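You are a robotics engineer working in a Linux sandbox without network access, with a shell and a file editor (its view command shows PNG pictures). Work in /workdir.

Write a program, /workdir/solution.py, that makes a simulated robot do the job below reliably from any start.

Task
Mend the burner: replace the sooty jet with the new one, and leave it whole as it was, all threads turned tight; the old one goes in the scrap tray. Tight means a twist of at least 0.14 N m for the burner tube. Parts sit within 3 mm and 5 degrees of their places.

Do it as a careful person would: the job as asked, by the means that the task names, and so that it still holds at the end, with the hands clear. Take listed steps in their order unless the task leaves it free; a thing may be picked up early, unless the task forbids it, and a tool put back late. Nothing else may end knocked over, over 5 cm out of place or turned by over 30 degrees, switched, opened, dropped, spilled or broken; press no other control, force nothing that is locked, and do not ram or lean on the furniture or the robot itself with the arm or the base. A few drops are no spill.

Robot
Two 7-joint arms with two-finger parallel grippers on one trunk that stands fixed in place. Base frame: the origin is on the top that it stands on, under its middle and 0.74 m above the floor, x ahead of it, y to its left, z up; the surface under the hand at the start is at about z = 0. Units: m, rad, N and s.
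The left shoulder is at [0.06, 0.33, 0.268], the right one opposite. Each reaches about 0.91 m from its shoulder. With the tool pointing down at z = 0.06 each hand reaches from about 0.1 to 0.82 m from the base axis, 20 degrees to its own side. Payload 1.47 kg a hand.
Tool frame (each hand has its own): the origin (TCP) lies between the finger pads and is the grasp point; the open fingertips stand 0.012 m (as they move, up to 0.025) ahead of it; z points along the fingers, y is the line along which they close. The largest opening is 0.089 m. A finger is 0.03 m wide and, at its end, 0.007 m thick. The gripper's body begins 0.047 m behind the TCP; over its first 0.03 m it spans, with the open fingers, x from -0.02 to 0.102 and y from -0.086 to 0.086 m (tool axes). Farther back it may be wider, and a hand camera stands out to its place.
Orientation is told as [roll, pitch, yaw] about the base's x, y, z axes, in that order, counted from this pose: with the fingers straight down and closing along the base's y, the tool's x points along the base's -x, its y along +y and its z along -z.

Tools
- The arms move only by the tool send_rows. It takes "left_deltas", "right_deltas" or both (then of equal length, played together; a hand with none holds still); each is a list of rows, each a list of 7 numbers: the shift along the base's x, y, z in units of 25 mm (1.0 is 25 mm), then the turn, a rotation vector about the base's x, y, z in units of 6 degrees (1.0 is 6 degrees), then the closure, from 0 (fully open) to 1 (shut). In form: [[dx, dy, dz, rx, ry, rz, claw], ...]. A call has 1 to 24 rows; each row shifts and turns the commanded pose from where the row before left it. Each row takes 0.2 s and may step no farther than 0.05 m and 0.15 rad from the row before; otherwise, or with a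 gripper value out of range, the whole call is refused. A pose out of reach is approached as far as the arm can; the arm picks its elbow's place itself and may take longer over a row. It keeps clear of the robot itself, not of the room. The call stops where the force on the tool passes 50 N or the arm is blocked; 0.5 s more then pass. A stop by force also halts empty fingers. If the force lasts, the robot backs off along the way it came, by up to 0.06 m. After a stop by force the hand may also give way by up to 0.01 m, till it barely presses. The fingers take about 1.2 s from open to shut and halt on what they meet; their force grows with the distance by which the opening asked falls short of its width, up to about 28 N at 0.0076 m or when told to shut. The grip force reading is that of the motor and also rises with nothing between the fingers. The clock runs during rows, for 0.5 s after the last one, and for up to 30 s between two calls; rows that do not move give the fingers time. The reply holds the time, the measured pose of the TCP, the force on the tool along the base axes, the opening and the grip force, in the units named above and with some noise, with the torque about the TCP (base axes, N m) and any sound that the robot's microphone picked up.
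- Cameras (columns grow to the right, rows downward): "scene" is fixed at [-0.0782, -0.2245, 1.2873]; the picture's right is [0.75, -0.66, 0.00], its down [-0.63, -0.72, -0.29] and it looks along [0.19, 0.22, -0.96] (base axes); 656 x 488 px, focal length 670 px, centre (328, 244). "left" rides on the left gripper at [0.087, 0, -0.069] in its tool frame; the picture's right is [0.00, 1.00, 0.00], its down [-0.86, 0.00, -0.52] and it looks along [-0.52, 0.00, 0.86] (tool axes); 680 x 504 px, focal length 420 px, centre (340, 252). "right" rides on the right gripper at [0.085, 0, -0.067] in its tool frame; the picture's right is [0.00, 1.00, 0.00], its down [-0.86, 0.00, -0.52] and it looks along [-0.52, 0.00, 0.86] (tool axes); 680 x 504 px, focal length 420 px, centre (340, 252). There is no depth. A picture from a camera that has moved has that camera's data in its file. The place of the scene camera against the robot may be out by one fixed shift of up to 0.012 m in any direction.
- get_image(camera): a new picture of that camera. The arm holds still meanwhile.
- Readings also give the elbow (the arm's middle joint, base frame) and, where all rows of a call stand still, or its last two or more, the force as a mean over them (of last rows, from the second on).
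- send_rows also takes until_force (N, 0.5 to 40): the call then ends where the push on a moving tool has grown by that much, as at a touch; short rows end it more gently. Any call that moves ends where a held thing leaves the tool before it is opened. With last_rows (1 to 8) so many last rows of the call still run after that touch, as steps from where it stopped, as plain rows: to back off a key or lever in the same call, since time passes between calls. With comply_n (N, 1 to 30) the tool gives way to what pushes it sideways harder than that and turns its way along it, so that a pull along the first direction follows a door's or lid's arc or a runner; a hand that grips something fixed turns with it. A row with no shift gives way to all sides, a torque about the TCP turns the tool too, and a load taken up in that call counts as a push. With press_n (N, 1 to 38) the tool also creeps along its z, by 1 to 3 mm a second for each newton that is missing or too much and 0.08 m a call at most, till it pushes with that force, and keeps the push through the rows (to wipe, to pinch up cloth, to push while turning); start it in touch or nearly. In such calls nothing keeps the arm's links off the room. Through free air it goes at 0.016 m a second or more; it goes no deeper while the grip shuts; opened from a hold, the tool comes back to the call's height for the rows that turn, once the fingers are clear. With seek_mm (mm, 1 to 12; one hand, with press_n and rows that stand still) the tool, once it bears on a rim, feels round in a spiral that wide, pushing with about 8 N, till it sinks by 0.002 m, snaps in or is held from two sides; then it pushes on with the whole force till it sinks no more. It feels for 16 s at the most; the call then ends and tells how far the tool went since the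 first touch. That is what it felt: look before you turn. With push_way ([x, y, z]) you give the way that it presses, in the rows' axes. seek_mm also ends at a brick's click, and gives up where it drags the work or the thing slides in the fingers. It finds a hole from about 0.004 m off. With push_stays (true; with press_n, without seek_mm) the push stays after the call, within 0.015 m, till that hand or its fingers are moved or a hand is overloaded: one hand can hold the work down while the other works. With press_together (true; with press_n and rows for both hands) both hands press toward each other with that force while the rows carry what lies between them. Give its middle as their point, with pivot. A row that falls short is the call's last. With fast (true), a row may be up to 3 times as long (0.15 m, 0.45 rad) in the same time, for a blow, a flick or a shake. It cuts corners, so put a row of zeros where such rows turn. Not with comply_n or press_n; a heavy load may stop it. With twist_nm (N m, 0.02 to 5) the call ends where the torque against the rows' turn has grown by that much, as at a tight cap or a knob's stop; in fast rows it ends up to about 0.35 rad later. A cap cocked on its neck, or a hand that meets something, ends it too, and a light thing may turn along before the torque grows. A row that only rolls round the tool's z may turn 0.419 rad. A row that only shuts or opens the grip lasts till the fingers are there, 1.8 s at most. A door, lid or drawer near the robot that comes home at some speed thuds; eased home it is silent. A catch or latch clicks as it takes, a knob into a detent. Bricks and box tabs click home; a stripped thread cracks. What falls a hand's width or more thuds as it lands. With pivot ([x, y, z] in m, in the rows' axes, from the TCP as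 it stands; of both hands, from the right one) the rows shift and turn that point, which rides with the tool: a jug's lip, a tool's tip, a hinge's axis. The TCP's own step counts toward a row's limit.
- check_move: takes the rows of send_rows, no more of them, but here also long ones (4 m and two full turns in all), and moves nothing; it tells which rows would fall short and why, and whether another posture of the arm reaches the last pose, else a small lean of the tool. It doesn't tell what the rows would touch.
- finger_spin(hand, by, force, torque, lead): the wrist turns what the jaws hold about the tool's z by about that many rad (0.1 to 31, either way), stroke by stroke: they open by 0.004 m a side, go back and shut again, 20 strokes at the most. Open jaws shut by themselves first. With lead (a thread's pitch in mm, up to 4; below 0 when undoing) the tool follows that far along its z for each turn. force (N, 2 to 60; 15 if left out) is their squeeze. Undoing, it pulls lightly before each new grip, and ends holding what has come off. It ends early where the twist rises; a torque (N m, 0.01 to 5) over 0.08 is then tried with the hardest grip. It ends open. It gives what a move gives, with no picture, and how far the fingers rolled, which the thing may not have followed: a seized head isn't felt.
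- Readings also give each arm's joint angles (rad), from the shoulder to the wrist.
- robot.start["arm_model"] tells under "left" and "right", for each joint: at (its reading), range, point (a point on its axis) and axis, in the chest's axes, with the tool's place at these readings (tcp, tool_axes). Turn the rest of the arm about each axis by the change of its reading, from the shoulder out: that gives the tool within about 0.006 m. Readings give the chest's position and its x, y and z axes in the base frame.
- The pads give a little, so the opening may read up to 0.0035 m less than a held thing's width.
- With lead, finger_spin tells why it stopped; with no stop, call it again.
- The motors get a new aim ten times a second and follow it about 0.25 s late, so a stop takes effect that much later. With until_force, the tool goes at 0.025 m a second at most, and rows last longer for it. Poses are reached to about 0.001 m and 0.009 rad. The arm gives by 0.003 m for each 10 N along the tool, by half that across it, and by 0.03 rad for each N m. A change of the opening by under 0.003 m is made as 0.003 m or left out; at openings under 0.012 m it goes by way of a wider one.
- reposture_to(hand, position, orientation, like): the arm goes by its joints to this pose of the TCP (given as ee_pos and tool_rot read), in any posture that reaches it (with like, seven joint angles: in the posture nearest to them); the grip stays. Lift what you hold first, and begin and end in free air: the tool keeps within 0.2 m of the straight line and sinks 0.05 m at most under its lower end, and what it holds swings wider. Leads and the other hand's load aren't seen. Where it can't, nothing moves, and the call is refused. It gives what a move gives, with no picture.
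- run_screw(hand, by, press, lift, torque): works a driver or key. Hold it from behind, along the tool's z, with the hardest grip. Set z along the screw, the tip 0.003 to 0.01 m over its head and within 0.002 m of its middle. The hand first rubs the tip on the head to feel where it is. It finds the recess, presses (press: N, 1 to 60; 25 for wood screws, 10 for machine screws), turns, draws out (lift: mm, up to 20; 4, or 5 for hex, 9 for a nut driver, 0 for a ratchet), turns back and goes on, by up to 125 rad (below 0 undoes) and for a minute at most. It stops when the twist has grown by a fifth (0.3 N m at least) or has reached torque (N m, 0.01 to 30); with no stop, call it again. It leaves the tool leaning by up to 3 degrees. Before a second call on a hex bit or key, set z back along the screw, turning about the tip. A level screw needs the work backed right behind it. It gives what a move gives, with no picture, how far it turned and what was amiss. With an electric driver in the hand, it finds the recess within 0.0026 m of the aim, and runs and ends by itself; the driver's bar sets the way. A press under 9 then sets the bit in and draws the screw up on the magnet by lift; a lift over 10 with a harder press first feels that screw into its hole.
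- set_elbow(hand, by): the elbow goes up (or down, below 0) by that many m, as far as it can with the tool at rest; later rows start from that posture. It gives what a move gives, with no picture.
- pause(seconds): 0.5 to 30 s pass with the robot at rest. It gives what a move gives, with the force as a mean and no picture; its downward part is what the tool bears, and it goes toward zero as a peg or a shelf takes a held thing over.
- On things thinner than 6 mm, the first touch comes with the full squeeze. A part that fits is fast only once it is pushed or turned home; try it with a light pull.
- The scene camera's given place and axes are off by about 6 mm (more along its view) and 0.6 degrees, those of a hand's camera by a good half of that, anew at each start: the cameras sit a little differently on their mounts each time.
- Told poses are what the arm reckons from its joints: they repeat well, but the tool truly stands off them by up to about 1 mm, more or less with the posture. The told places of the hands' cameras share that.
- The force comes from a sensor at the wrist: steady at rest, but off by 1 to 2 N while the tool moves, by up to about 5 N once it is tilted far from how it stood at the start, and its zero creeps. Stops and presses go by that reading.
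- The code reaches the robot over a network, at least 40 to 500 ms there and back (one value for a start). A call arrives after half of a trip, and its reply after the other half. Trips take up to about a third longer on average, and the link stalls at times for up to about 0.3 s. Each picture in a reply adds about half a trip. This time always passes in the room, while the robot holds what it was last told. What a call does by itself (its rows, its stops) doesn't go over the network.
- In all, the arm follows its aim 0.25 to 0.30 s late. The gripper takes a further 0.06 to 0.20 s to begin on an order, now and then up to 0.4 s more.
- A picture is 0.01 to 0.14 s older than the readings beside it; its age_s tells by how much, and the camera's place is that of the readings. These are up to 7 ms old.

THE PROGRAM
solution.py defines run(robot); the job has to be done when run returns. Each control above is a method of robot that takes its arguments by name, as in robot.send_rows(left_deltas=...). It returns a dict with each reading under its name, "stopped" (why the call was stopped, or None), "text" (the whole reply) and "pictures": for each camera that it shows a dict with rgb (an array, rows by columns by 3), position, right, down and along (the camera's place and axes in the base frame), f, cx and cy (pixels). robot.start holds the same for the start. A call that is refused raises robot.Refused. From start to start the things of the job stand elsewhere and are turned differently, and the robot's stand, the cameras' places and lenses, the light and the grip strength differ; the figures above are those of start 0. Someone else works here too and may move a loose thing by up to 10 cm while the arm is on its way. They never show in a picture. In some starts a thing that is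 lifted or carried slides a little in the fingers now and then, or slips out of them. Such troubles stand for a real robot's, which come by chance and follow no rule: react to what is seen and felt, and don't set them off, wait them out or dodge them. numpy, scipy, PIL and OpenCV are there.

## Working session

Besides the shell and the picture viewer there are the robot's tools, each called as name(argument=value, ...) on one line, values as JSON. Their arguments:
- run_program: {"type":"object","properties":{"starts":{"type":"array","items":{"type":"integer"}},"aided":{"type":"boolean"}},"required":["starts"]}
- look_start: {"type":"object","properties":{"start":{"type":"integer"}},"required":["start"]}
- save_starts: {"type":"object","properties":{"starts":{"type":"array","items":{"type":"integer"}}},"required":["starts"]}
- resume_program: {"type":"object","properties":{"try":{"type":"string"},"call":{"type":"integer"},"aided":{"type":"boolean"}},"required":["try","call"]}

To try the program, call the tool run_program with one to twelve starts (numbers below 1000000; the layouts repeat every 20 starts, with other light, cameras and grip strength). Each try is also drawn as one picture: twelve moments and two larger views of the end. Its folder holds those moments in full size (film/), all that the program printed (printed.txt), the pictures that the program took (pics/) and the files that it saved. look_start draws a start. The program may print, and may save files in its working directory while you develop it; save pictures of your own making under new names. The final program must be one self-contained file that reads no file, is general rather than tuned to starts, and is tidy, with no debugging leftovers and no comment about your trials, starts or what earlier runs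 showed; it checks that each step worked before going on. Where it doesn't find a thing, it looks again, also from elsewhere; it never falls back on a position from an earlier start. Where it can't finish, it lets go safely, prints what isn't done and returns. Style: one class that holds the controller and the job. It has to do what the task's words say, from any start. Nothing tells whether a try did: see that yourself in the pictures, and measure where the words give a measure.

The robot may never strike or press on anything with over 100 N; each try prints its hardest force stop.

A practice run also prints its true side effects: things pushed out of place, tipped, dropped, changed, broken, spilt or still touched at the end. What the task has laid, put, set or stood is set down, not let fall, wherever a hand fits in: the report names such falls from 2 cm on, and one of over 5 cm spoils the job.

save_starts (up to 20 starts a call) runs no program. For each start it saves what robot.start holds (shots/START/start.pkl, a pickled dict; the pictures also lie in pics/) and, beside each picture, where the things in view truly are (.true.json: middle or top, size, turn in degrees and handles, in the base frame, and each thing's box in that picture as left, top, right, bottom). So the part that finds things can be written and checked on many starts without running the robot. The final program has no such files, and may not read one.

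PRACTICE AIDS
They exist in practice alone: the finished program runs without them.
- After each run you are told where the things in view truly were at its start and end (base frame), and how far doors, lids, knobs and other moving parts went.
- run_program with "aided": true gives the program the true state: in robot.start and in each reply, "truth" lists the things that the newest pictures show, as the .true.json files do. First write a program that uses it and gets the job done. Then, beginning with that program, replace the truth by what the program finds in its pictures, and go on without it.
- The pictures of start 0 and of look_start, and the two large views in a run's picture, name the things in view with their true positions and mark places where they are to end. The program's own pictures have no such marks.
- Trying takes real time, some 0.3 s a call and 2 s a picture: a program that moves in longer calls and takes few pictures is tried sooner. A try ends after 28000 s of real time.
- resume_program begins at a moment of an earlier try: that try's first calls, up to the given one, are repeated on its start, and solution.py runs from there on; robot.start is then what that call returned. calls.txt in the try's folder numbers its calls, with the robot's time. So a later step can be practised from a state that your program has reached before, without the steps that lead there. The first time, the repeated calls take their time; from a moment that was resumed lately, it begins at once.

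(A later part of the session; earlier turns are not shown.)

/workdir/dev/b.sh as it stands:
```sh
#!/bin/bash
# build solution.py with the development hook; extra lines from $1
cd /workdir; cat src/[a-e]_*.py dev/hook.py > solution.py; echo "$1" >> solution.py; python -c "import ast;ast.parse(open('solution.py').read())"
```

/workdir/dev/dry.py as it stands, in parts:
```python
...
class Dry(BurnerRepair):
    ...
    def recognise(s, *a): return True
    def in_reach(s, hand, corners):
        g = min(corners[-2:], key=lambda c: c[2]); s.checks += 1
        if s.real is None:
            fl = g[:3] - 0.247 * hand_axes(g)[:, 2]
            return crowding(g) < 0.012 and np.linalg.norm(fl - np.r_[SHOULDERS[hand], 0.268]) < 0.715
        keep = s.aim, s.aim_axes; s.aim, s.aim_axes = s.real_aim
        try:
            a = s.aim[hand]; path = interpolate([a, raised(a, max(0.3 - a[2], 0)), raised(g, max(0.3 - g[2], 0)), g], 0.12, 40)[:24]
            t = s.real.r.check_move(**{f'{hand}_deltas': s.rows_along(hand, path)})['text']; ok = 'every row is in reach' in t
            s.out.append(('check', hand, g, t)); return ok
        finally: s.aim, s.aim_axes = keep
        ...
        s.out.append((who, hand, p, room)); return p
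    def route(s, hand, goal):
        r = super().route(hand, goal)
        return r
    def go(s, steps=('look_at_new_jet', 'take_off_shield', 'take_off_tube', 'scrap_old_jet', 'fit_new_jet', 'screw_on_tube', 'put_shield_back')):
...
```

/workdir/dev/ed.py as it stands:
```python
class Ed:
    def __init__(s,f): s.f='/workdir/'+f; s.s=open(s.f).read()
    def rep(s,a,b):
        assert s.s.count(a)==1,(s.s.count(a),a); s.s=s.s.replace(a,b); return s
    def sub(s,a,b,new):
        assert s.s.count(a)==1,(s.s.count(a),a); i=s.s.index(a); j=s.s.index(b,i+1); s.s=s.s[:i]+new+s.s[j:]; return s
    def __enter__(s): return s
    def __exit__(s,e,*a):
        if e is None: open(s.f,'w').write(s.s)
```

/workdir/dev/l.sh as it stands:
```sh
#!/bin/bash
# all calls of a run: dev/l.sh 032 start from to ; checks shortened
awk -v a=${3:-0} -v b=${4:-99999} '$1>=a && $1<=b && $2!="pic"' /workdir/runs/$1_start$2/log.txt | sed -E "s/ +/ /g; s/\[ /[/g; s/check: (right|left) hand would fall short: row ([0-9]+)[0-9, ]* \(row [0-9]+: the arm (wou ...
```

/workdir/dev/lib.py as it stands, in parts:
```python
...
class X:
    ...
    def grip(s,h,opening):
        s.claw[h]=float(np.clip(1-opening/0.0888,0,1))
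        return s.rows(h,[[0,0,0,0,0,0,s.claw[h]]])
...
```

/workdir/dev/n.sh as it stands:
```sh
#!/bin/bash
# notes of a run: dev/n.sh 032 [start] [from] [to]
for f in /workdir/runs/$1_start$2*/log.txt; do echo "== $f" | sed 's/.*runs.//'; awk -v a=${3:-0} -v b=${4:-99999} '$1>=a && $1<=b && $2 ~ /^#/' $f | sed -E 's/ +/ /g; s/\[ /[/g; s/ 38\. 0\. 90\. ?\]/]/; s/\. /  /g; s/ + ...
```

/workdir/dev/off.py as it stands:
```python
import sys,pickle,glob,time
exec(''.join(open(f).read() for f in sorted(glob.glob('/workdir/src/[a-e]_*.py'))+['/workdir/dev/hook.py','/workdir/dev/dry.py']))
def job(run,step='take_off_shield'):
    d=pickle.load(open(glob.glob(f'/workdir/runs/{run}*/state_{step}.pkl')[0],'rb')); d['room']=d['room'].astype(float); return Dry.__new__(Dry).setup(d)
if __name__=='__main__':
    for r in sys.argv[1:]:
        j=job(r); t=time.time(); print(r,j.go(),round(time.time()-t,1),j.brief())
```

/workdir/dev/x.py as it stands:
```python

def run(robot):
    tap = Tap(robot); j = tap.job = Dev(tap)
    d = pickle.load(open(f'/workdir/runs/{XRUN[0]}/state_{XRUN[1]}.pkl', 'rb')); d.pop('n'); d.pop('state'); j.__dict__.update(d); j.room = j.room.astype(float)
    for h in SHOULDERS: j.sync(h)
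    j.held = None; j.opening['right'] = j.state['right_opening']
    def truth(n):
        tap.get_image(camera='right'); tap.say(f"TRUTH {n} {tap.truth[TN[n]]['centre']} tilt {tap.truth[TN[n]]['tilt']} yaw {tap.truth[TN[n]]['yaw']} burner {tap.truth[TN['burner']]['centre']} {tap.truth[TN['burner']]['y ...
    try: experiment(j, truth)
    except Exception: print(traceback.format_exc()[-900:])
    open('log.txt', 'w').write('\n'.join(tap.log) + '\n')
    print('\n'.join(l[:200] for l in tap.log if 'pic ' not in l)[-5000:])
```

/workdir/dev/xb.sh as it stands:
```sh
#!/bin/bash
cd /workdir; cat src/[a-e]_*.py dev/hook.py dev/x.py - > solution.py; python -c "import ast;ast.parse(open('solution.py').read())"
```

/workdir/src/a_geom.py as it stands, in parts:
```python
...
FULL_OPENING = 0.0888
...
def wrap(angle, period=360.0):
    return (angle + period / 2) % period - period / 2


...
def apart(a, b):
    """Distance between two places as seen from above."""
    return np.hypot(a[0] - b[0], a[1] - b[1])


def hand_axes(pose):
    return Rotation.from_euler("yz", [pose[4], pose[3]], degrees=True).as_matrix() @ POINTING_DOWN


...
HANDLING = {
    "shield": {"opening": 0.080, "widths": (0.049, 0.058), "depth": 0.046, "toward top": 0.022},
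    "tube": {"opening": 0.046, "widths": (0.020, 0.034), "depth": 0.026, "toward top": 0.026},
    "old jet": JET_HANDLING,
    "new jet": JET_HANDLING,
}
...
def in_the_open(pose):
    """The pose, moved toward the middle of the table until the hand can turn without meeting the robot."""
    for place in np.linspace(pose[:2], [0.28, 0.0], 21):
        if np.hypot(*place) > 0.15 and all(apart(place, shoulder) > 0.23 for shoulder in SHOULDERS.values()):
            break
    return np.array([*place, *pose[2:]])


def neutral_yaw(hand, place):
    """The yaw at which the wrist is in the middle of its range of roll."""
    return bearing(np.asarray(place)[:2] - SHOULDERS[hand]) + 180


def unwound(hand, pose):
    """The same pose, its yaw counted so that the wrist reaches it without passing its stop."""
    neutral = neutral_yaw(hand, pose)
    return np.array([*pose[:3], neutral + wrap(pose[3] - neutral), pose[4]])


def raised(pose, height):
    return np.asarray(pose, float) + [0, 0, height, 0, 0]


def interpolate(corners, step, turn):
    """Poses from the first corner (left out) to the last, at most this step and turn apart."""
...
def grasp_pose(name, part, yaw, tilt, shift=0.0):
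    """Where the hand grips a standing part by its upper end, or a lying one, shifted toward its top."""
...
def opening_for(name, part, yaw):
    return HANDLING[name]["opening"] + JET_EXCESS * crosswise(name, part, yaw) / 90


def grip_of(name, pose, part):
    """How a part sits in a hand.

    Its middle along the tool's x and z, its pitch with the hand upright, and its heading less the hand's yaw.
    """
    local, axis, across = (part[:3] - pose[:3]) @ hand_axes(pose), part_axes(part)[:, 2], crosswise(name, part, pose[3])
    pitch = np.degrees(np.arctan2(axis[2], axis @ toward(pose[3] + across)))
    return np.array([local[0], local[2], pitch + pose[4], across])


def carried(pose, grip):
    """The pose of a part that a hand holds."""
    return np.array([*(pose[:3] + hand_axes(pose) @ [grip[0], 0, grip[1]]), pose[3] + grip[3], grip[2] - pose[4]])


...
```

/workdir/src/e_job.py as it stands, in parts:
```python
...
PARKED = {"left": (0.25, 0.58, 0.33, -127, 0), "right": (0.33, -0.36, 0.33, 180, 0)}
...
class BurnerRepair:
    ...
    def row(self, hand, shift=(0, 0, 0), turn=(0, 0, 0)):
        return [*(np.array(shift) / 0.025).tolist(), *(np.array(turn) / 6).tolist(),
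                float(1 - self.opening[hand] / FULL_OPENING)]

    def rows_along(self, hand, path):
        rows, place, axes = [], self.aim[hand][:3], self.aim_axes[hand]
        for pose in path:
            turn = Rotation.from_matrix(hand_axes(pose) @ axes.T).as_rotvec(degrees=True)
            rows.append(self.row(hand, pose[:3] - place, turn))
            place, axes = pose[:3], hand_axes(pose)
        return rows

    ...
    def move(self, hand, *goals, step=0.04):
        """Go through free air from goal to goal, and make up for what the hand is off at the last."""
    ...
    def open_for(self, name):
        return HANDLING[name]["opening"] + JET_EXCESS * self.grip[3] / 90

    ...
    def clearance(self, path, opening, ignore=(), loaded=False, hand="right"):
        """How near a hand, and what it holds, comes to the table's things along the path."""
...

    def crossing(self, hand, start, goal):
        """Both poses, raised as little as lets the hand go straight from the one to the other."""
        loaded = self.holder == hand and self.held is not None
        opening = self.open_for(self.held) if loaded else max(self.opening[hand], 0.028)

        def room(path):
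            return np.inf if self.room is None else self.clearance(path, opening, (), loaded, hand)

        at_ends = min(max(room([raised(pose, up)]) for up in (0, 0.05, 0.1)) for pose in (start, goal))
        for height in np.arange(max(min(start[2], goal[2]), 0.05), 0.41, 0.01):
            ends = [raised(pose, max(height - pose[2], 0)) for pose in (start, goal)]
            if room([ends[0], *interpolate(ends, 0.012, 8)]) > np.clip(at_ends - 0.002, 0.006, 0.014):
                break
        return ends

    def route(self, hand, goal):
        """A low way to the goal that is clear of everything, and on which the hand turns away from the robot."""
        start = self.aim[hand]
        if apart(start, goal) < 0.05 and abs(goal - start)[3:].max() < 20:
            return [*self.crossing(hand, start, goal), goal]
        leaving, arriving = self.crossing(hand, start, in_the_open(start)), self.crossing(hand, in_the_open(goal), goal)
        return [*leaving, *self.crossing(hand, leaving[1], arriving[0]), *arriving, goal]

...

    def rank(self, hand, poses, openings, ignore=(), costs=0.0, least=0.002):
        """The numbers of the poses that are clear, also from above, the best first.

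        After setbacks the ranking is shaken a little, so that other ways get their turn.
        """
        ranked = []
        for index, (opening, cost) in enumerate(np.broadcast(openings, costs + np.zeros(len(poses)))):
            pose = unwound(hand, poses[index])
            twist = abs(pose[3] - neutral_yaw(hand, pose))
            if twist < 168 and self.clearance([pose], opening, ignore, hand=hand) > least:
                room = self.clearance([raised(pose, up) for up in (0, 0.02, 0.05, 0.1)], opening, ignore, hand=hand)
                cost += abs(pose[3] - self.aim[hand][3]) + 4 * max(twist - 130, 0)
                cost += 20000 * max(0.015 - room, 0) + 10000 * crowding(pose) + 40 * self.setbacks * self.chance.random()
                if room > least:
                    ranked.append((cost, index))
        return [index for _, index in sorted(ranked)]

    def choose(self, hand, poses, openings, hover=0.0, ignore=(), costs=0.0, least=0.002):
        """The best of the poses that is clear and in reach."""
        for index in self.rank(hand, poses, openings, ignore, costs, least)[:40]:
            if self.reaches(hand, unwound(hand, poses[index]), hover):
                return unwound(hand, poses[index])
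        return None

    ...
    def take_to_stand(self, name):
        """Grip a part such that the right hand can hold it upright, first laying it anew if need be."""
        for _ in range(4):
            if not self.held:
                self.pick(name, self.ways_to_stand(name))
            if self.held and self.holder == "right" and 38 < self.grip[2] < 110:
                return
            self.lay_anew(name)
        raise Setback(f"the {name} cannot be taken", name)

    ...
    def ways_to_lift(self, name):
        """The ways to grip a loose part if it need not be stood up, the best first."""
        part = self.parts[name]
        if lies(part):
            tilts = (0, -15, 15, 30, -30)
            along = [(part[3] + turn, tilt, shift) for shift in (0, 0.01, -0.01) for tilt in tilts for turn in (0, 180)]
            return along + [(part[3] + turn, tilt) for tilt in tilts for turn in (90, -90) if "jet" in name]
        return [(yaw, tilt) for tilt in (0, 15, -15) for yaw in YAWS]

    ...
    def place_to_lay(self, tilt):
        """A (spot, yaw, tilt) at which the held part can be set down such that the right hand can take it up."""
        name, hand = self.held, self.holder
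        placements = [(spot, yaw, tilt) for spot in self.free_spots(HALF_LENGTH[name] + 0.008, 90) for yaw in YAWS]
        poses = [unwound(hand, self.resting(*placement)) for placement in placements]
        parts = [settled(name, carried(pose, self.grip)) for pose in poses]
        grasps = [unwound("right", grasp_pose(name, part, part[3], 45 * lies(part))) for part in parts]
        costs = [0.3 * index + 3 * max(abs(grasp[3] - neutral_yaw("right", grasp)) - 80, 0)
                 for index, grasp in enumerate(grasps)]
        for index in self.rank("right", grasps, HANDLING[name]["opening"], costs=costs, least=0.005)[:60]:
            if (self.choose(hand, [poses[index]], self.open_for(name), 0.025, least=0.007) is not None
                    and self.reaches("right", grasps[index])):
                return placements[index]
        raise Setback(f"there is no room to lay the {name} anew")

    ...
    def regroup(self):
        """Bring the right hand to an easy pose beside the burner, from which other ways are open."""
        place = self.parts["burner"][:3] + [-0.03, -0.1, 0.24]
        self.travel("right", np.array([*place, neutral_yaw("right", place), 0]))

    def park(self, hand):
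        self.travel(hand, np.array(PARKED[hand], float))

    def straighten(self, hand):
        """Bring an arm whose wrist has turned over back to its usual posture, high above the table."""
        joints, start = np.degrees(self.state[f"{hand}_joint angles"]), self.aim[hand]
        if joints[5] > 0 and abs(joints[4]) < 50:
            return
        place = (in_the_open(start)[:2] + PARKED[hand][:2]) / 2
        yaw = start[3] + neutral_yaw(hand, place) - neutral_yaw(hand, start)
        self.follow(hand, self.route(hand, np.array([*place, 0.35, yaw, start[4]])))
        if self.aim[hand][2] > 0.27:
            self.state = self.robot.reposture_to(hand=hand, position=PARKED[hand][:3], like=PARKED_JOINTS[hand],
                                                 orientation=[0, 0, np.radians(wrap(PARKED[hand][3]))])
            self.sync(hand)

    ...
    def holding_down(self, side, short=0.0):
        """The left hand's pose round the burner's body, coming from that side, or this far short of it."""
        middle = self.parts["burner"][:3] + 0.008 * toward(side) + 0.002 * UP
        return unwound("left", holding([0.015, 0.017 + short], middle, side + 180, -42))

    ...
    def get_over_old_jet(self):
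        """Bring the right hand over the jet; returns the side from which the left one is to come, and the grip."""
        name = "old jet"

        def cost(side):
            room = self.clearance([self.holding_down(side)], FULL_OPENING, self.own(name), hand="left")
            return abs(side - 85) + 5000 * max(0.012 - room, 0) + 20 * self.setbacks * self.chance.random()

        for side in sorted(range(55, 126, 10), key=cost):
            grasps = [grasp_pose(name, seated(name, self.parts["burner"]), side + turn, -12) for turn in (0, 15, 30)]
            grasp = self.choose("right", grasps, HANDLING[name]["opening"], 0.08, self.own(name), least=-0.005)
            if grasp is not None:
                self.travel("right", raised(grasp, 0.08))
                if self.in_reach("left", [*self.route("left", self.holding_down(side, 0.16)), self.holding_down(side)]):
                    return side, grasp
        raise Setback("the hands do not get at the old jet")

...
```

resume_program(try="047_start142", call=102, aided=true)

```text
start 142: the program ran to its end; ended at 289 s after 87 calls; force stops 0; side effects: none; picture: runs/051_start142/film.png
truly, at the start (base frame, m): wind shield middle [0.235, 0.095, 0.109], turned -90.0 degrees; new jet middle [0.245, 0.173, 0.006], turned 110.0 degrees; burner tube middle [0.235, 0.095, 0.104], turned -90.0 degrees; scrap tray top [0.165, 0.255, 0.004], turned -90.0 degrees; burner leaflet middle [0.487, 0.201, 0.133], turned -95.0 degrees; bench burner middle [0.235, 0.095, 0.038], turned -90.0 degrees; small gas can middle [0.215, -0.185, 0.07], turned -90.0 degrees
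truly, at the end (base frame, m): wind shield middle [0.17, 0.03, 0.051], turned 0.0 degrees; new jet middle [0.236, 0.094, 0.081], turned 67.0 degrees; burner tube middle [0.249, -0.049, 0.04], turned 125.0 degrees; sooty jet middle [0.181, 0.234, 0.01], turned 62.0 degrees; scrap tray top [0.165, 0.255, 0.004], turned -90.0 degrees; bench burner middle [0.235, 0.094, 0.038], turned -89.0 degrees; scrap tray middle [0.165, 0.255, 0.009], turned -90.0 degrees; burner leaflet middle [0.487, 0.201, 0.133], turned -95.0 degrees; small gas can middle [0.215, -0.185, 0.07], turned -90.0 degrees; thumbtack middle [0.145, -0.265, 0.016], turned -90.0 degrees; thumbtack middle [0.145, -0.305, 0.016], turned -90.0 degrees
t 288.9
```

```bash
cd /workdir; W=220 dev/l.sh 050 144 276 306 | head -40; dev/n.sh 051 142
```

```text
 278.2 r n11 {until_force: 2.5} p=[390.6 -160.1 78.2] r=[0. 0. -30.] F=[-0.5, -0.2, 0.4] Tz=0.0 op=55.2 q=[30 -3 -3 148 0 35 -123] el=563 touch r11
 279.7 r n1 p=[390.6 -160.1 78.1] r=[0. 0. -30.] F=[-0.1, -0.2, 0.0] Tz=-0.01 op=80.4 q=[30 -3 -3 148 0 35 -123] el=563 
 281.0 r n2 p=[390.1 -159.7 147. ] r=[0.1 -0.1 -30. ] F=[-0.1, -0.3, 0.1] Tz=-0.01 op=80.4 q=[30 -12 -3 144 -1 48 -122] el=565 
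 282.2 r n1 p=[390.8 -160.3 145.8] r=[0. 0. -30.] F=[-0.1, -0.1, -0.1] Tz=-0.01 op=80.4 q=[30 -12 -3 144 -1 48 -122] el=566 
 282.2 # confirm shield [389.6 -159.6 51. 330. 90. ] q=0.55 err [-0.4 0.4 0. ] y115 t0
 282.2 #! neither hand gets at the new jet
 286.4 r n13 p=[254.2 -56.6 276.4] r=[0. -0.1 -125.4] F=[-0.1, -0.3, -0.3] Tz=0.0 op=80.4 q=[25 -31 25 135 13 74 -12] el=544 
 286.4 xright r5 robots body; 0.033 m and 0.0 rad
 286.4 xright r5 robots body; 0.027 m and 0.0 rad
 290.4 r n10 {fast: True} p=[330.6 -360.3 330.6] r=[-0.1 0.1 -180. ] F=[-0.1, -0.6, -0.4] Tz=0.0 op=80.4 q=[-1 -41 -4 135 -2 86 -4] el=524 
 290.4 xleft r11 robots body; 0.031 m and 0.0 rad
 290.4 xleft r10 robots body; 0.036 m and 0.0 rad
 290.4 xleft r11 robots body; 0.032 m and 0.0 rad
 290.4 xleft r11 robots body; 0.024 m and 0.0 rad
 290.4 xright r11 robots body; 0.033 m and 0.0 rad
 290.4 xright r10 robots body; 0.026 m and 0.0 rad
 290.4 xleft r11 robots body; 0.031 m and 0.0 rad
 290.4 xleft r10 robots body; 0.036 m and 0.0 rad
 290.4 xleft r11 robots body; 0.032 m and 0.0 rad
 290.4 xleft r11 robots body; 0.024 m and 0.0 rad
 290.4 #! neither hand gets at the new jet
 300.6 r n10 {fast: True} p=[254.1 -55.2 279.1] r=[0. 0.2 -125.3] F=[-0.3, -0.2, -0.2] Tz=0.0 op=80.4 q=[25 -31 24 135 12 74 -12] el=544 
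 300.6 xright r5 robots body; 0.034 m and 0.0 rad
 300.6 xright r5 robots body; 0.027 m and 0.0 rad
 305.3 r n10 {fast: True} p=[330.6 -359.5 329.6] r=[-0.2 -0.1 -179.9] F=[-0.1, -0.1, -0.3] Tz=0.0 op=80.4 q=[-1 -41 -3 135 -2 86 -4] el=525 
 305.3 xleft r11 robots body; 0.031 m and 0.0 rad
 305.3 xleft r10 robots body; 0.036 m and 0.0 rad
 305.3 xleft r11 robots body; 0.032 m and 0.0 rad
 305.3 xleft r11 robots body; 0.024 m and 0.0 rad
 305.3 xright r11 robots body; 0.034 m and 0.0 rad
 305.3 xright r10 robots body; 0.027 m and 0.0 rad
 305.3 xleft r11 robots body; 0.031 m and 0.0 rad
 305.3 xleft r10 robots body; 0.036 m and 0.0 rad
 305.3 xleft r11 robots body; 0.032 m and 0.0 rad
 305.3 xleft r11 robots body; 0.024 m and 0.0 rad
 305.3 #! neither hand gets at the new jet
051_start142/log.txt
 0.0 ## scrap_old_jet call 102
 174.8 # confirm burner [235.8 94.4] q=0.81 err [0.8 -0.6 0 ] y-90 t0
 182.7 # confirm burner [236.6 94.3] q=0.72 err [0.6 0.3 0 ] y-90 t0
 200.3 # confirm tray [166.2 254.5 9 -0.6 90 ] q=0.53 err [1.2 -0.5 0 ] y-90 t0
 207.3 # in tray old jet [180.3 236.1 9 331.4 0 ] q=0.93 err [-0.7 2.1 -1 ] y62 t90
 207.3 ## fit_new_jet call 136
 220.8 # confirm new jet [244.5 173.3 6 5 0 ] q=0.70 err [-0.5 0.3 0 ] y110 t90
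 239.9 # confirm new jet [309.6 241.6 6 -89.8 0 ] q=0.70 err [-0.4 1.6 0 ] y15 t90
 244.6 # confirm new jet [309.5 240.7 6 -89.5 0 ] q=0.67 err [-0.5 0.7 0 ] y15 t90
 255.0 # grip new jet [236.2 94.7 107.9 240.2 90 ] q=0.58 err [-0.8 -0.3 0.9] y61 t0 BEFORE err [-0.8 -0.4 0.2] y61 t0
 255.0 # confirm burner [235.7 95.8] q=0.50 err [-0.3 0.8 0 ] y-89 t0
 268.2 # confirm burner [236.9 95.5] q=0.83 err [0.9 0.5 0 ] y-89 t0
 268.2 # seat new jet [236.9 95.9 88 0 90 ] q=0.65 err [0.9 0.9 1 ] y61 t1
 281.9 # confirm burner [236.2 94.2] q=0.84 err [1.2 0.2 0 ] y-89 t0
 287.2 # felt None None q=0.02 
 288.9 ## screw_on_tube call 189
```

```bash
cd /workdir; dev/xb.sh <<'E'
XRUN=('047_start144','fit_new_jet')
def experiment(j, truth):
    n='new jet'; part=j.parts[n]; out=[]
    j.regroup()
    for hand in ('right','left'):
      if hand=='left': j.park('right')
      for turn in (0,180,90,-90):
        line=f'{hand[0]} yaw {wrap(part[3]+turn):.0f}: '
        for tilt in (-30,-15,0,15,30,45,60):
          line+=f' {tilt}:'
          for shift in (0,-0.01):
            p=unwound(hand,grasp_pose(n,part,part[3]+turn,tilt,shift)); j.opening[hand]=opening_for(n,part,p[3])
            if abs(p[3]-neutral_yaw(hand,p))>168: line+='-'; continue
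            a=j.aim[hand]; o=raised(in_the_open(p),0.15); path=interpolate([a,o,raised(p,0.04),raised(p,0.02),p],0.12,40)[:24]
            t=j.robot.r.check_move(**{f'{hand}_deltas':j.rows_along(hand,path)})['text']
            line+='Y' if 'every row' in t else 'n'
            out.append((hand,p,t))
          line+=f"({1000*j.clearance([p],j.opening[hand],(n,'shield','tube'),hand=hand):.0f})"
        print(line)
    pickle.dump(out,open('out.pkl','wb')); j.robot.log=[]
E
```

```text
(no output)
```

resume_program(try="047_start144", call=136, aided=true)

```text
start 144: the program ran to its end; ended at 289 s after 100 calls; force stops 0; side effects: none; picture: runs/052_start144/film.png
truly, at the start (base frame, m): wind shield middle [0.285, 0.045, 0.109], turned -90.0 degrees; new jet middle [0.079, -0.051, 0.006], turned -153.0 degrees; burner tube middle [0.285, 0.045, 0.104], turned -90.0 degrees; scrap tray top [0.215, 0.205, 0.004], turned -90.0 degrees; burner leaflet middle [0.53, 0.017, 0.133], turned -85.0 degrees; scrap tray middle [0.215, 0.205, 0.009], turned -90.0 degrees; bench burner middle [0.285, 0.045, 0.038], turned -90.0 degrees; small gas can middle [0.265, -0.235, 0.07], turned -90.0 degrees
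truly, at the end (base frame, m): wind shield middle [0.199, -0.01, 0.051], turned -65.0 degrees; new jet middle [0.079, -0.051, 0.006], turned -153.0 degrees; burner tube middle [0.17, 0.049, 0.04], turned 97.0 degrees; sooty jet middle [0.207, 0.224, 0.01], turned -124.0 degrees; scrap tray top [0.215, 0.205, 0.004], turned -90.0 degrees; small gas can middle [0.265, -0.235, 0.07], turned -90.0 degrees; thumbtack middle [0.195, -0.355, 0.016], turned -90.0 degrees; thumbtack middle [0.195, -0.395, 0.016], turned -90.0 degrees; thumbtack middle [0.195, -0.315, 0.016], turned -90.0 degrees; refill leaflet middle [0.564, -0.445, 0.133], turned -90.0 degrees; middling adapter nozzle middle [0.195, -0.44, 0.02], turned -90.0 degrees; thick adapter nozzle middle [0.195, -0.48, 0.02], turned -90.0 degrees; empty lighter middle [0.337, -0.635, 0.007], turned 3.0 degrees; empty lighter middle [0.261, -0.635, 0.007], turned -5.0 degrees; empty lighter middle [0.199, -0.635, 0.007], turned 6.0 degrees
r yaw 101:  -30:nn(-43) -15:YY(-8) 0:YY(-27) 15:YY(-27) 30:nn(-23) 45:nn(-27) 60:nn(-27)
r yaw -79:  -30:nn(-23) -15:nY(-27) 0:YY(-27) 15:YY(-12) 30:Yn(-43) 45:nn(-13) 60:nn(-47)
r yaw -169:  -30:YY(-9) -15:YY(5) 0:YY(-27) 15:YY(-41) 30:nn(-66) 45:nn(-98) 60:nn(-100)
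r yaw 11:  -30:nn(-66) -15:nY(-41) 0:YY(-29) 15:YY(-18) 30:YY(-12) 45:YY(13) 60:YY(6)
l yaw 101:  -30:nn(-7) -15:nY(-13) 0:nY(-7) 15:nY(-18) 30:nn(-23) 45:nn(-27) 60:nn(-27)
l yaw -79:  -30:--(-23) -15:--(-18) 0:--(-12) 15:--(-13) 30:--(-7) 45:--(-7) 60:--(-43)
l yaw -169:  -30:nn(-9) -15:nn(5) 0:YY(-3) 15:nn(-37) 30:nn(-39) 45:nn(-43) 60:nn(-50)
l yaw 11:  -30:nn(-39) -15:nn(-37) 0:YY(-29) 15:nY(-18) 30:nn(-12) 45:YY(13) 60:YY(6)
```

```bash
cd /workdir/dev; cat > t2.py <<'E'
from off import *
j=job('047_start144','fit_new_jet'); n='new jet'; part=j.parts[n]; j.parts['shield'][:2]=[.39,-.16]
j.regroup(); K=np.array([1e3,1e3,1e3,1,1])
for turn,tilt in((90,-15),(-90,45)):
    p=unwound('right',grasp_pose(n,part,part[3]+turn,tilt)); j.opening['right']=0.045
    for c in j.route('right',raised(p,0.038)): print(c*K)
    print([round(1000*j.clearance([raised(p,u)],0.045)) for u in np.arange(0,0.2,0.02)])
E
python t2.py; cat ../runs/050_start144/calls.txt | sed -n 150,160p; grep -m3 "^ *286.4 check" ../runs/050_start144/log.txt
```

```text
[253.6 -56.1 278.  234.7   0. ]
[253.6 -56.1 278.  234.7   0. ]
[253.6 -56.1 278.  234.7   0. ]
[148.3 -32.5  85.2 190.9 -15. ]
[148.3 -32.5  85.2 190.9 -15. ]
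[ 77.3 -50.   85.2 190.9 -15. ]
[ 77.3 -50.   65.2 190.9 -15. ]
[5, 5, 10, 18, 18, 18, 18, 30, 39, 39]
[253.6 -56.1 278.  234.7   0. ]
[253.6 -56.1 278.  234.7   0. ]
[253.6 -56.1 278.  234.7   0. ]
[153.1 -30.9  97.4 370.9  45. ]
[153.1 -30.9  97.4 370.9  45. ]
[ 84.8 -47.6  97.4 370.9  45. ]
[ 84.8 -47.6  67.4 370.9  45. ]
[6, 9, 19, 23, 23, 23, 23, 23, 23, 33]
150 274.1 s send_rows
151 275.2 s send_rows
152 278.2 s send_rows
153 279.7 s send_rows
154 281.0 s send_rows
155 282.2 s send_rows
156 282.5 s get_image
157 286.4 s send_rows
158 286.9 s check_move
159 287.4 s check_move
160 290.4 s send_rows
 286.4 check: right hand would fall short: row 5 (row 5: the arm would meet the robot's body; short by 0.033 m and 0.0 rad; another posture of the arm reaches the l
 286.4 check: right hand would fall short: row 5 (row 5: the arm would meet the robot's body; short by 0.027 m and 0.0 rad; no clear posture reaches the last pose f
```

```bash
cd /workdir/dev; python - <<'E'
from ed import Ed
with Ed('src/e_job.py') as e:
    e.rep('''    def crossing(self, hand, start, goal):
        """Both poses, raised as little as lets the hand go straight from the one to the other."""
        loaded = self.holder == hand and self.held is not None
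        opening = self.open_for(self.held) if loaded else max(self.opening[hand], 0.028)
''','''    def crossing(self, hand, opening, start, goal):
        """Both poses, raised as little as lets the hand go straight from the one to the other."""
        loaded = self.holder == hand and self.held is not None
        opening = self.open_for(self.held) if loaded else max(opening, 0.028)
''')
    e.sub('    def route(self, hand, goal):','    def rank(','''    def route(self, hand, goal, opening):
        """A low way to the goal that is clear of everything, and on which the hand turns away from the robot."""
        start, crossing = self.aim[hand], functools.partial(self.crossing, hand, opening)
        if apart(start, goal) < 0.05 and abs(goal - start)[3:].max() < 20:
            return [*crossing(start, goal), goal]
        leaving, arriving = crossing(start, in_the_open(start)), crossing(in_the_open(goal), goal)
        return [*leaving, *crossing(leaving[1], arriving[0]), *arriving, goal]

    def travel(self, hand, goal):
        self.move(hand, *self.route(hand, unwound(hand, goal), self.opening[hand]))

    def reaches(self, hand, opening, *goals):
        """Whether the hand can travel to the first of the goals and go straight on to the others."""
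        corners = [self.aim[hand], *self.route(hand, goals[0], opening), *goals]
        paths = (interpolate(corners, 0.12 * scale, 40 * scale) for scale in (1, 2, 4))
        rows = self.rows_along(hand, next(path for path in paths if len(path) <= 24))
        rows = [[*row[:6], float(1 - opening / FULL_OPENING)] for row in rows]
        return "every row is in reach" in self.robot.check_move(**{f"{hand}_deltas": rows})["text"]

''')
    e.rep('''            if self.reaches(hand, unwound(hand, poses[index]), hover):
                return unwound(hand, poses[index])
''','''            pose = unwound(hand, poses[index])
            if self.reaches(hand, np.broadcast_to(openings, len(poses))[index], raised(pose, hover), pose):
                return pose
''')
    e.rep('''self.reaches("right", grasps[index])''','''self.reaches("right", HANDLING[name]["opening"], grasps[index])''')
    e.rep('''self.in_reach("left", [*self.route("left", self.holding_down(side, 0.16)), self.holding_down(side)])''','''self.reaches("left", FULL_OPENING, self.holding_down(side, 0.16), self.holding_down(side))''')
    e.rep('''self.route(hand, np.array([*place, 0.35, yaw, start[4]])))''','''self.route(hand, np.array([*place, 0.35, yaw, start[4]]), self.opening[hand]))''')
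    e.rep('tilts = (0, -15, 15, 30, -30)','tilts = (0, -15, 15, 30, 45, -30)')
    e.rep('''if self.held and self.holder == "right" and 38 < self.grip[2] < 110:''','''if self.held and self.holder == "right" and 38 < self.grip[2] < 110 and not self.grip[3]:''')
with Ed('dev/dry.py') as e:
    e.rep('''    def in_reach(s, hand, corners):
        g = min(corners[-2:], key=lambda c: c[2]); s.checks += 1''','''    def reaches(s, hand, opening, *corners):
        g = corners[-1]; s.checks += 1; s.route(hand, corners[0], opening)''')
    e.sub('    def route(s, hand, goal):','    def go(','')
E
grep -n "in_reach\|\.route(" ../src/e_job.py; python off.py 047_start144; cd ..; dev/b.sh "RESUME=('047_start144','fit_new_jet'); STOP='screw_on_tube'"
```

```text
191:        self.move(hand, *self.route(hand, unwound(hand, goal), self.opening[hand]))
195:        corners = [self.aim[hand], *self.route(hand, goals[0], opening), *goals]
630:        self.follow(hand, self.route(hand, np.array([*place, 0.35, yaw, start[4]]), self.opening[hand]))
047_start144 ok 8.6 | choo:None choo(77,-50,-76,-15)5 | choo(285,45,1,0)87 set_(150,60,-17,0)39 | choo(285,45,-132,0)75 set_(380,170,134,0)23 | get_(287,40,-123,-12)66 scra(215,204,-134,0)18 | choo:None choo(77,-50,-76,-15)5 plac:None plac:None plac:None plac:None plac:None plac:None plac:None plac:None plac:None plac:None plac:None plac:None plac(330,249,55,-15)9 set_(330,249,55,-15)9 choo(322,245,-36,45)14 line(285,68,29,-45)16 fit_(285,45,90,0)52 | choo(380,170,93,0)18 line(285,45,87,0)86 | choo(150,60,-137,0)39 line(285,45,-89,0)77
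```

resume_program(try="047_start144", call=136, aided=true)

```text
start 144: the program ran to its end; ended at 425 s after 106 calls; force stops 0; side effects: none; picture: runs/053_start144/film.png
truly, at the start (base frame, m): wind shield middle [0.285, 0.045, 0.109], turned -90.0 degrees; new jet middle [0.079, -0.051, 0.006], turned -153.0 degrees; burner tube middle [0.285, 0.045, 0.104], turned -90.0 degrees; scrap tray top [0.215, 0.205, 0.004], turned -90.0 degrees; burner leaflet middle [0.53, 0.017, 0.133], turned -85.0 degrees; scrap tray middle [0.215, 0.205, 0.009], turned -90.0 degrees; bench burner middle [0.285, 0.045, 0.038], turned -90.0 degrees; small gas can middle [0.265, -0.235, 0.07], turned -90.0 degrees
truly, at the end (base frame, m): wind shield middle [0.39, -0.16, 0.051], turned 115.0 degrees; new jet middle [0.282, 0.042, 0.081], turned 59.0 degrees; burner tube middle [0.17, 0.049, 0.04], turned 97.0 degrees; sooty jet middle [0.207, 0.224, 0.01], turned -124.0 degrees; scrap tray top [0.215, 0.205, 0.004], turned -90.0 degrees; bench burner middle [0.282, 0.042, 0.038], turned -90.0 degrees; scrap tray middle [0.215, 0.205, 0.009], turned -90.0 degrees; burner leaflet middle [0.53, 0.017, 0.133], turned -85.0 degrees; small gas can middle [0.265, -0.235, 0.07], turned -90.0 degrees
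Setback: neither hand gets at the new jet.
Setback: there is no room to lay the new jet anew.
Setback: the right hand did not get where it was sent.
t 424.8
```

```bash
cd /workdir; dev/n.sh 053 144; dev/b.sh "RESUME=('047_start147','screw_on_tube')"
```

```text
053_start144/log.txt
 0.0 ## fit_new_jet call 136
 255.2 # confirm shield [198.9 -9.6 51 55.5 90 ] q=0.54 err [-0.1 0.4 0 ] y-65 t0
 279.6 # confirm shield [390.2 -159.4 51 330 90 ] q=0.57 err [0.2 0.6 0 ] y115 t0
 279.6 #! neither hand gets at the new jet
 291.7 # confirm new jet [78.6 -50.9 6 102.5 0 ] q=0.65 err [-0.4 0.1 0 ] y-153 t90
 298.3 #! there is no room to lay the new jet anew
 322.1 #! the right hand did not get where it was sent
 346.5 # confirm new jet [357.5 181.5 6 -121.6 0 ] q=0.67 err [-0.5 -0.5 0 ] y-16 t90
 352.9 # confirm new jet [357 181.3 6 -121.8 0 ] q=0.75 err [-1 -0.7 0 ] y-16 t90
 372.1 # confirm new jet [359.9 179.8 6 -120.8 0 ] q=0.71 err [-0.1 -0.2 0 ] y-15 t90
 376.4 # confirm new jet [359.6 180.1 6 -120.8 0 ] q=0.60 err [-0.4 0.1 0 ] y-15 t90
 387.2 # grip new jet [283.2 43.8 106.9 240.3 89.4] q=0.68 err [0.2 -0.2 0.9] y60 t0 BEFORE err [0.3 -0.1 0.5] y60 t0
 387.2 # confirm burner [282.5 44.1] q=0.45 err [0.5 0.1 0 ] y-90 t0
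 402.9 # confirm burner [282.2 44.] q=0.80 err [-0.8 0 0 ] y-90 t0
 402.9 # seat new jet [282.4 44.2 87.8 0 90 ] q=0.61 err [-0.6 0.2 0.8] y60 t1
 416.0 # confirm burner [281.4 42.8] q=0.79 err [-0.6 0.8 0 ] y-90 t0
 422.5 # felt None None q=0.32 
 424.8 ## screw_on_tube call 242
```

resume_program(try="047_start147", call=233, aided=true)

```text
start 147: the program ran to its end; ended at 519 s after 86 calls; force stops 0; side effects: none; picture: runs/054_start147/film.png
truly, at the start (base frame, m): wind shield middle [0.335, 0.145, 0.109], turned -90.0 degrees; new jet middle [0.082, 0.141, 0.006], turned 170.0 degrees; burner tube middle [0.335, 0.145, 0.104], turned -90.0 degrees; scrap tray top [0.265, 0.305, 0.004], turned -90.0 degrees; burner leaflet middle [0.561, 0.114, 0.133], turned -90.0 degrees; small gas can middle [0.315, -0.135, 0.07], turned -90.0 degrees; bench burner middle [0.335, 0.145, 0.038], turned -90.0 degrees; scrap tray middle [0.265, 0.305, 0.009], turned -90.0 degrees
truly, at the end (base frame, m): wind shield middle [0.333, 0.144, 0.109], turned -88.0 degrees; new jet middle [0.334, 0.144, 0.081], turned -121.0 degrees; burner tube middle [0.334, 0.144, 0.104], turned 94.0 degrees; sooty jet middle [0.264, 0.303, 0.019], turned -90.0 degrees; scrap tray top [0.265, 0.305, 0.004], turned -90.0 degrees; bench burner middle [0.334, 0.144, 0.038], turned -90.0 degrees; burner leaflet middle [0.561, 0.114, 0.133], turned -90.0 degrees; scrap tray middle [0.265, 0.305, 0.009], turned -90.0 degrees; small gas can middle [0.315, -0.135, 0.07], turned -90.0 degrees
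The burner is mended.
t 518.8
```

```bash
cd /workdir; W=200 dev/l.sh 053 144 291 377 | grep -v "^ *[0-9.]* x" | sed 's/Tz=[-0-9.]* //'; W=120 dev/l.sh 053 144 291 377 | grep "^ *[0-9.]* x" | cut -d';' -f1 | uniq -c | head -40
```

```text
 291.7 r n1 p=[85.5 -47.4 67.4] r=[0.5 44.8 11.1] F=[-0.1, -0.2, -0.3] op=45.6 q=[67 6 -6 145 37 66 -157] el=554 
 291.7 # confirm new jet [78.6 -50.9 6. 102.5 0. ] q=0.65 err [-0.4 0.1 0. ] y-153 t90
 293.5 r n1 p=[85.8 -46.8 53.3] r=[0.5 44.8 12.7] F=[0.1, 0.3, -0.2] op=45.2 q=[67 9 -6 144 37 65 -159] el=549 
 294.7 r n1 p=[85. -47.8 53.4] r=[-0.5 44.8 11.9] F=[0.1, -0.1, -0.3] op=45.2 q=[67 9 -5 144 37 65 -158] el=549 
 296.6 r n5 {until_force: 3.0} p=[85.4 -47.7 29.3] r=[-0.5 44.9 12. ] F=[-0.2, 0.0, -0.3] op=45.2 q=[67 13 -5 144 39 62 -161] el=541 
 298.3 r n1 p=[85.2 -47.6 29.3] r=[-0.5 44.8 12.3] F=[-0.1, 0.0, -0.3] op=30.0 q=[67 14 -5 144 38 62 -161] el=541 
 298.3 #! there is no room to lay the new jet anew
 314.6 r n24 p=[253.5 -57.5 277.5] r=[-0.1 -0.2 -125.3] F=[0.0, -0.4, -0.5] op=30.0 q=[26 -31 23 135 12 75 -12] el=544 
 322.1 r n13 p=[341.5 183.3 79.7] r=[-0.1 39.7 160.1] F=[-0.1, -0.4, -1.5] op=30.0 q=[41 45 43 95 -72 79 133] el=449 right  row 12 (row 12: the arm would meet the other arm; 0.014 m and 0.07 r
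 322.1 #! the right hand did not get where it was sent
 325.1 r n10 p=[335. -88.8 350. ] r=[0. 39.7 140. ] F=[-0.2, -0.4, -1.6] op=30.0 q=[16 -28 39 125 -23 79 97] el=546 
 328.1 r n0 {hand: right, position: (0.33, -0.36, 0.33), like: [-0.1, -0.5, 0.0, 2.25, 0.0, 1.45, 0.0], orientation: [0, 0, np.float64(-3.141592653589793)]} p=[330.1 -360.1 329.8] r=[-0.2 0.1 179.9] F
 331.5 r n11 p=[253.2 -55.6 278.4] r=[0.1 0. -125. ] F=[-0.3, -0.1, -0.1] op=30.0 q=[18 -33 29 134 16 75 -15] el=539 
 339.7 r n13 p=[353. 183.1 54.4] r=[0.4 44.8 150.1] F=[-0.3, -0.2, -1.6] op=30.0 q=[60 48 21 85 -60 79 135] el=428 
 340.7 r n1 p=[353.5 183.8 54.1] r=[-0.3 44.8 149.7] F=[-0.3, -0.5, -1.5] op=30.0 q=[60 48 21 85 -60 79 136] el=428 
 343.7 r n11 {until_force: 2.5} p=[354.6 183.6 30.1] r=[-0.3 44.8 149.6] F=[-0.3, -0.1, -0.9] op=30.0 q=[60 50 21 85 -61 77 137] el=417 touch r10
 345.3 r n1 p=[354.5 183.5 30. ] r=[-0.3 44.8 149.6] F=[-0.5, -0.5, -1.4] op=44.8 q=[60 50 21 85 -61 77 137] el=417 
 346.5 r n1 p=[354.2 182.8 67.8] r=[0.6 44.6 150.5] F=[-0.3, -0.6, -1.6] op=44.8 q=[60 46 21 85 -59 79 134] el=435 
 346.5 # confirm new jet [357.5 181.5 6. -121.6 0. ] q=0.67 err [-0.5 -0.5 0. ] y-16 t90
 351.8 r n13 p=[357. 180.9 66.1] r=[-0.1 14.9 -121.2] F=[0.2, -0.1, -0.7] op=28.0 q=[16 39 47 111 -50 34 34] el=475 
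 352.9 r n1 p=[356.8 181.1 64.8] r=[-0.1 15. -121.7] F=[-0.4, -0.5, -0.3] op=28.0 q=[16 39 47 111 -50 34 35] el=475 
 352.9 # confirm new jet [357. 181.3 6. -121.8 0. ] q=0.75 err [-1. -0.7 0. ] y-16 t90
 354.7 r n1 p=[356.3 181.3 51.1] r=[-0.1 15. -121.8] F=[0.2, -0.3, -0.2] op=28.0 q=[17 40 45 111 -51 33 36] el=469 
 357.0 r n5 {until_force: 3.0} p=[356.6 181.5 28.2] r=[-0.1 15. -121.7] F=[-0.4, -0.7, 0.3] op=27.6 q=[20 42 42 110 -54 31 38] el=459 touch r5
 358.1 r n1 p=[356.9 181.3 29.1] r=[-0.1 15. -121.7] F=[-0.1, -0.4, -0.2] op=28.0 q=[20 42 42 110 -54 31 38] el=459 
 359.9 r n1 p=[356.6 181. 28.7] r=[0.2 14.9 -122. ] F=[0.0, -0.2, -0.3] op=14.0 q=[20 42 42 110 -54 31 38] el=460 
 365.3 r n2 p=[359.5 179.5 53.6] r=[0.1 14.7 -120.4] F=[-0.3, -0.7, -0.6] op=13.6 q=[17 40 45 111 -50 33 34] el=470 
 368.3 r n11 {until_force: 2.5} p=[360. 179.5 29.2] r=[0.1 14.7 -120.5] F=[-0.2, -0.4, 0.2] op=13.6 q=[19 42 42 110 -53 31 36] el=459 touch r11
 369.8 r n1 p=[360. 179.5 29.1] r=[0.1 14.7 -120.5] F=[0.0, -0.5, -0.3] op=28.4 q=[19 42 42 110 -53 31 36] el=459 
 371.0 r n1 p=[358.8 178.7 66.6] r=[0.1 14.7 -120.4] F=[-0.1, -0.4, -0.6] op=28.4 q=[16 38 47 111 -48 34 32] el=477 
 372.1 r n1 p=[361. 180.7 67.9] r=[0.1 14.7 -120.5] F=[-0.1, -0.5, -0.3] op=28.4 q=[16 38 47 111 -48 35 32] el=476 
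 372.1 # confirm new jet [359.9 179.8 6. -120.8 0. ] q=0.71 err [-0.1 -0.2 0. ] y-15 t90
 375.2 r n5 p=[355.8 172.8 68.1] r=[0.2 45.1 -120.4] F=[0.1, -0.8, -0.8] op=28.4 q=[16 34 40 118 -139 14 119] el=490 
 376.4 r n1 p=[355.5 172. 67.1] r=[0.3 45. -120.9] F=[0.1, -0.8, -0.9] op=28.4 q=[17 33 40 118 -138 14 119] el=490 
 376.4 # confirm new jet [359.6 180.1 6. -120.8 0. ] q=0.60 err [-0.4 0.1 0. ] y-15 t90
      5  298.3 xright r8 other arm
      1  298.3 xright r9 other arm
      1  298.3 xright r8 other arm
      1  298.3 xright r9 other arm
      1  298.3 xright r7 other arm
      1  298.3 xright r8 robots body
      1  298.3 xright r8 other arm
      1  346.5 xright r1 other arm
```

```bash
cd /workdir/dev; python - <<'E'
from ed import Ed
with Ed('src/a_geom.py') as e:
    e.rep('''return np.array([local[0], local[2], pitch + pose[4], across])''','''return np.array([local[0], local[2], pitch + pose[4] * (not across), across])''')
    e.rep('''    return np.array([*(pose[:3] + hand_axes(pose) @ [grip[0], 0, grip[1]]), pose[3] + grip[3], grip[2] - pose[4]])''',
'''    middle = pose[:3] + hand_axes(pose) @ [grip[0], 0, grip[1]]
    return np.array([*middle, pose[3] + grip[3], grip[2] - pose[4] * (not grip[3])])''')
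with Ed('src/e_job.py') as e:
    e.rep(" and not self.grip[3]:",":")
    e.rep("orientation=[0, 0, np.radians(wrap(PARKED[hand][3]))])","orientation=[0, 0, float(np.radians(wrap(PARKED[hand][3])))])")
E
python off.py 047_start144 047_start147; cd ..; dev/b.sh ""
```

```text
047_start144 ok 5.0 | choo:None choo(77,-50,-76,-15)5 | choo(285,45,1,0)87 set_(150,60,-17,0)39 | choo(285,45,-132,0)75 set_(380,170,134,0)23 | get_(287,40,-123,-12)66 scra(215,204,-134,0)18 | choo:None choo(77,-50,-76,-15)5 plac:None plac:None plac:None plac:None plac:None plac:None plac:None plac:None plac:None plac:None plac:None plac:None plac:None plac:None plac:None plac:None plac:None plac(353,265,56,0)31 set_(353,265,56,0)31 choo(342,265,-35,45)16 line(285,68,29,-45)16 fit_(285,45,90,0)52 | choo(380,170,93,0)18 line(285,45,87,0)86 | choo(150,60,-137,0)39 line(285,45,-89,0)77
047_start147 ok 5.5 | choo:None choo(89,151,-22,15)12 | choo(335,144,60,0)78 set_(230,110,76,0)25 | choo(335,144,-132,0)58 set_(190,50,146,0)22 | get_(337,139,-134,-12)35 scra(265,304,-132,0)30 | choo:None choo(89,151,-22,15)12 plac:None plac:None plac(398,10,135,15)17 set_(398,10,135,15)17 choo(401,10,-45,45)14 line(347,124,-118,-45)18 fit_(335,144,-90,0)33 | choo(190,50,-41,0)23 line(335,144,-48,0)45 | choo(230,110,-99,0)25 line(335,144,-25,0)48
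```

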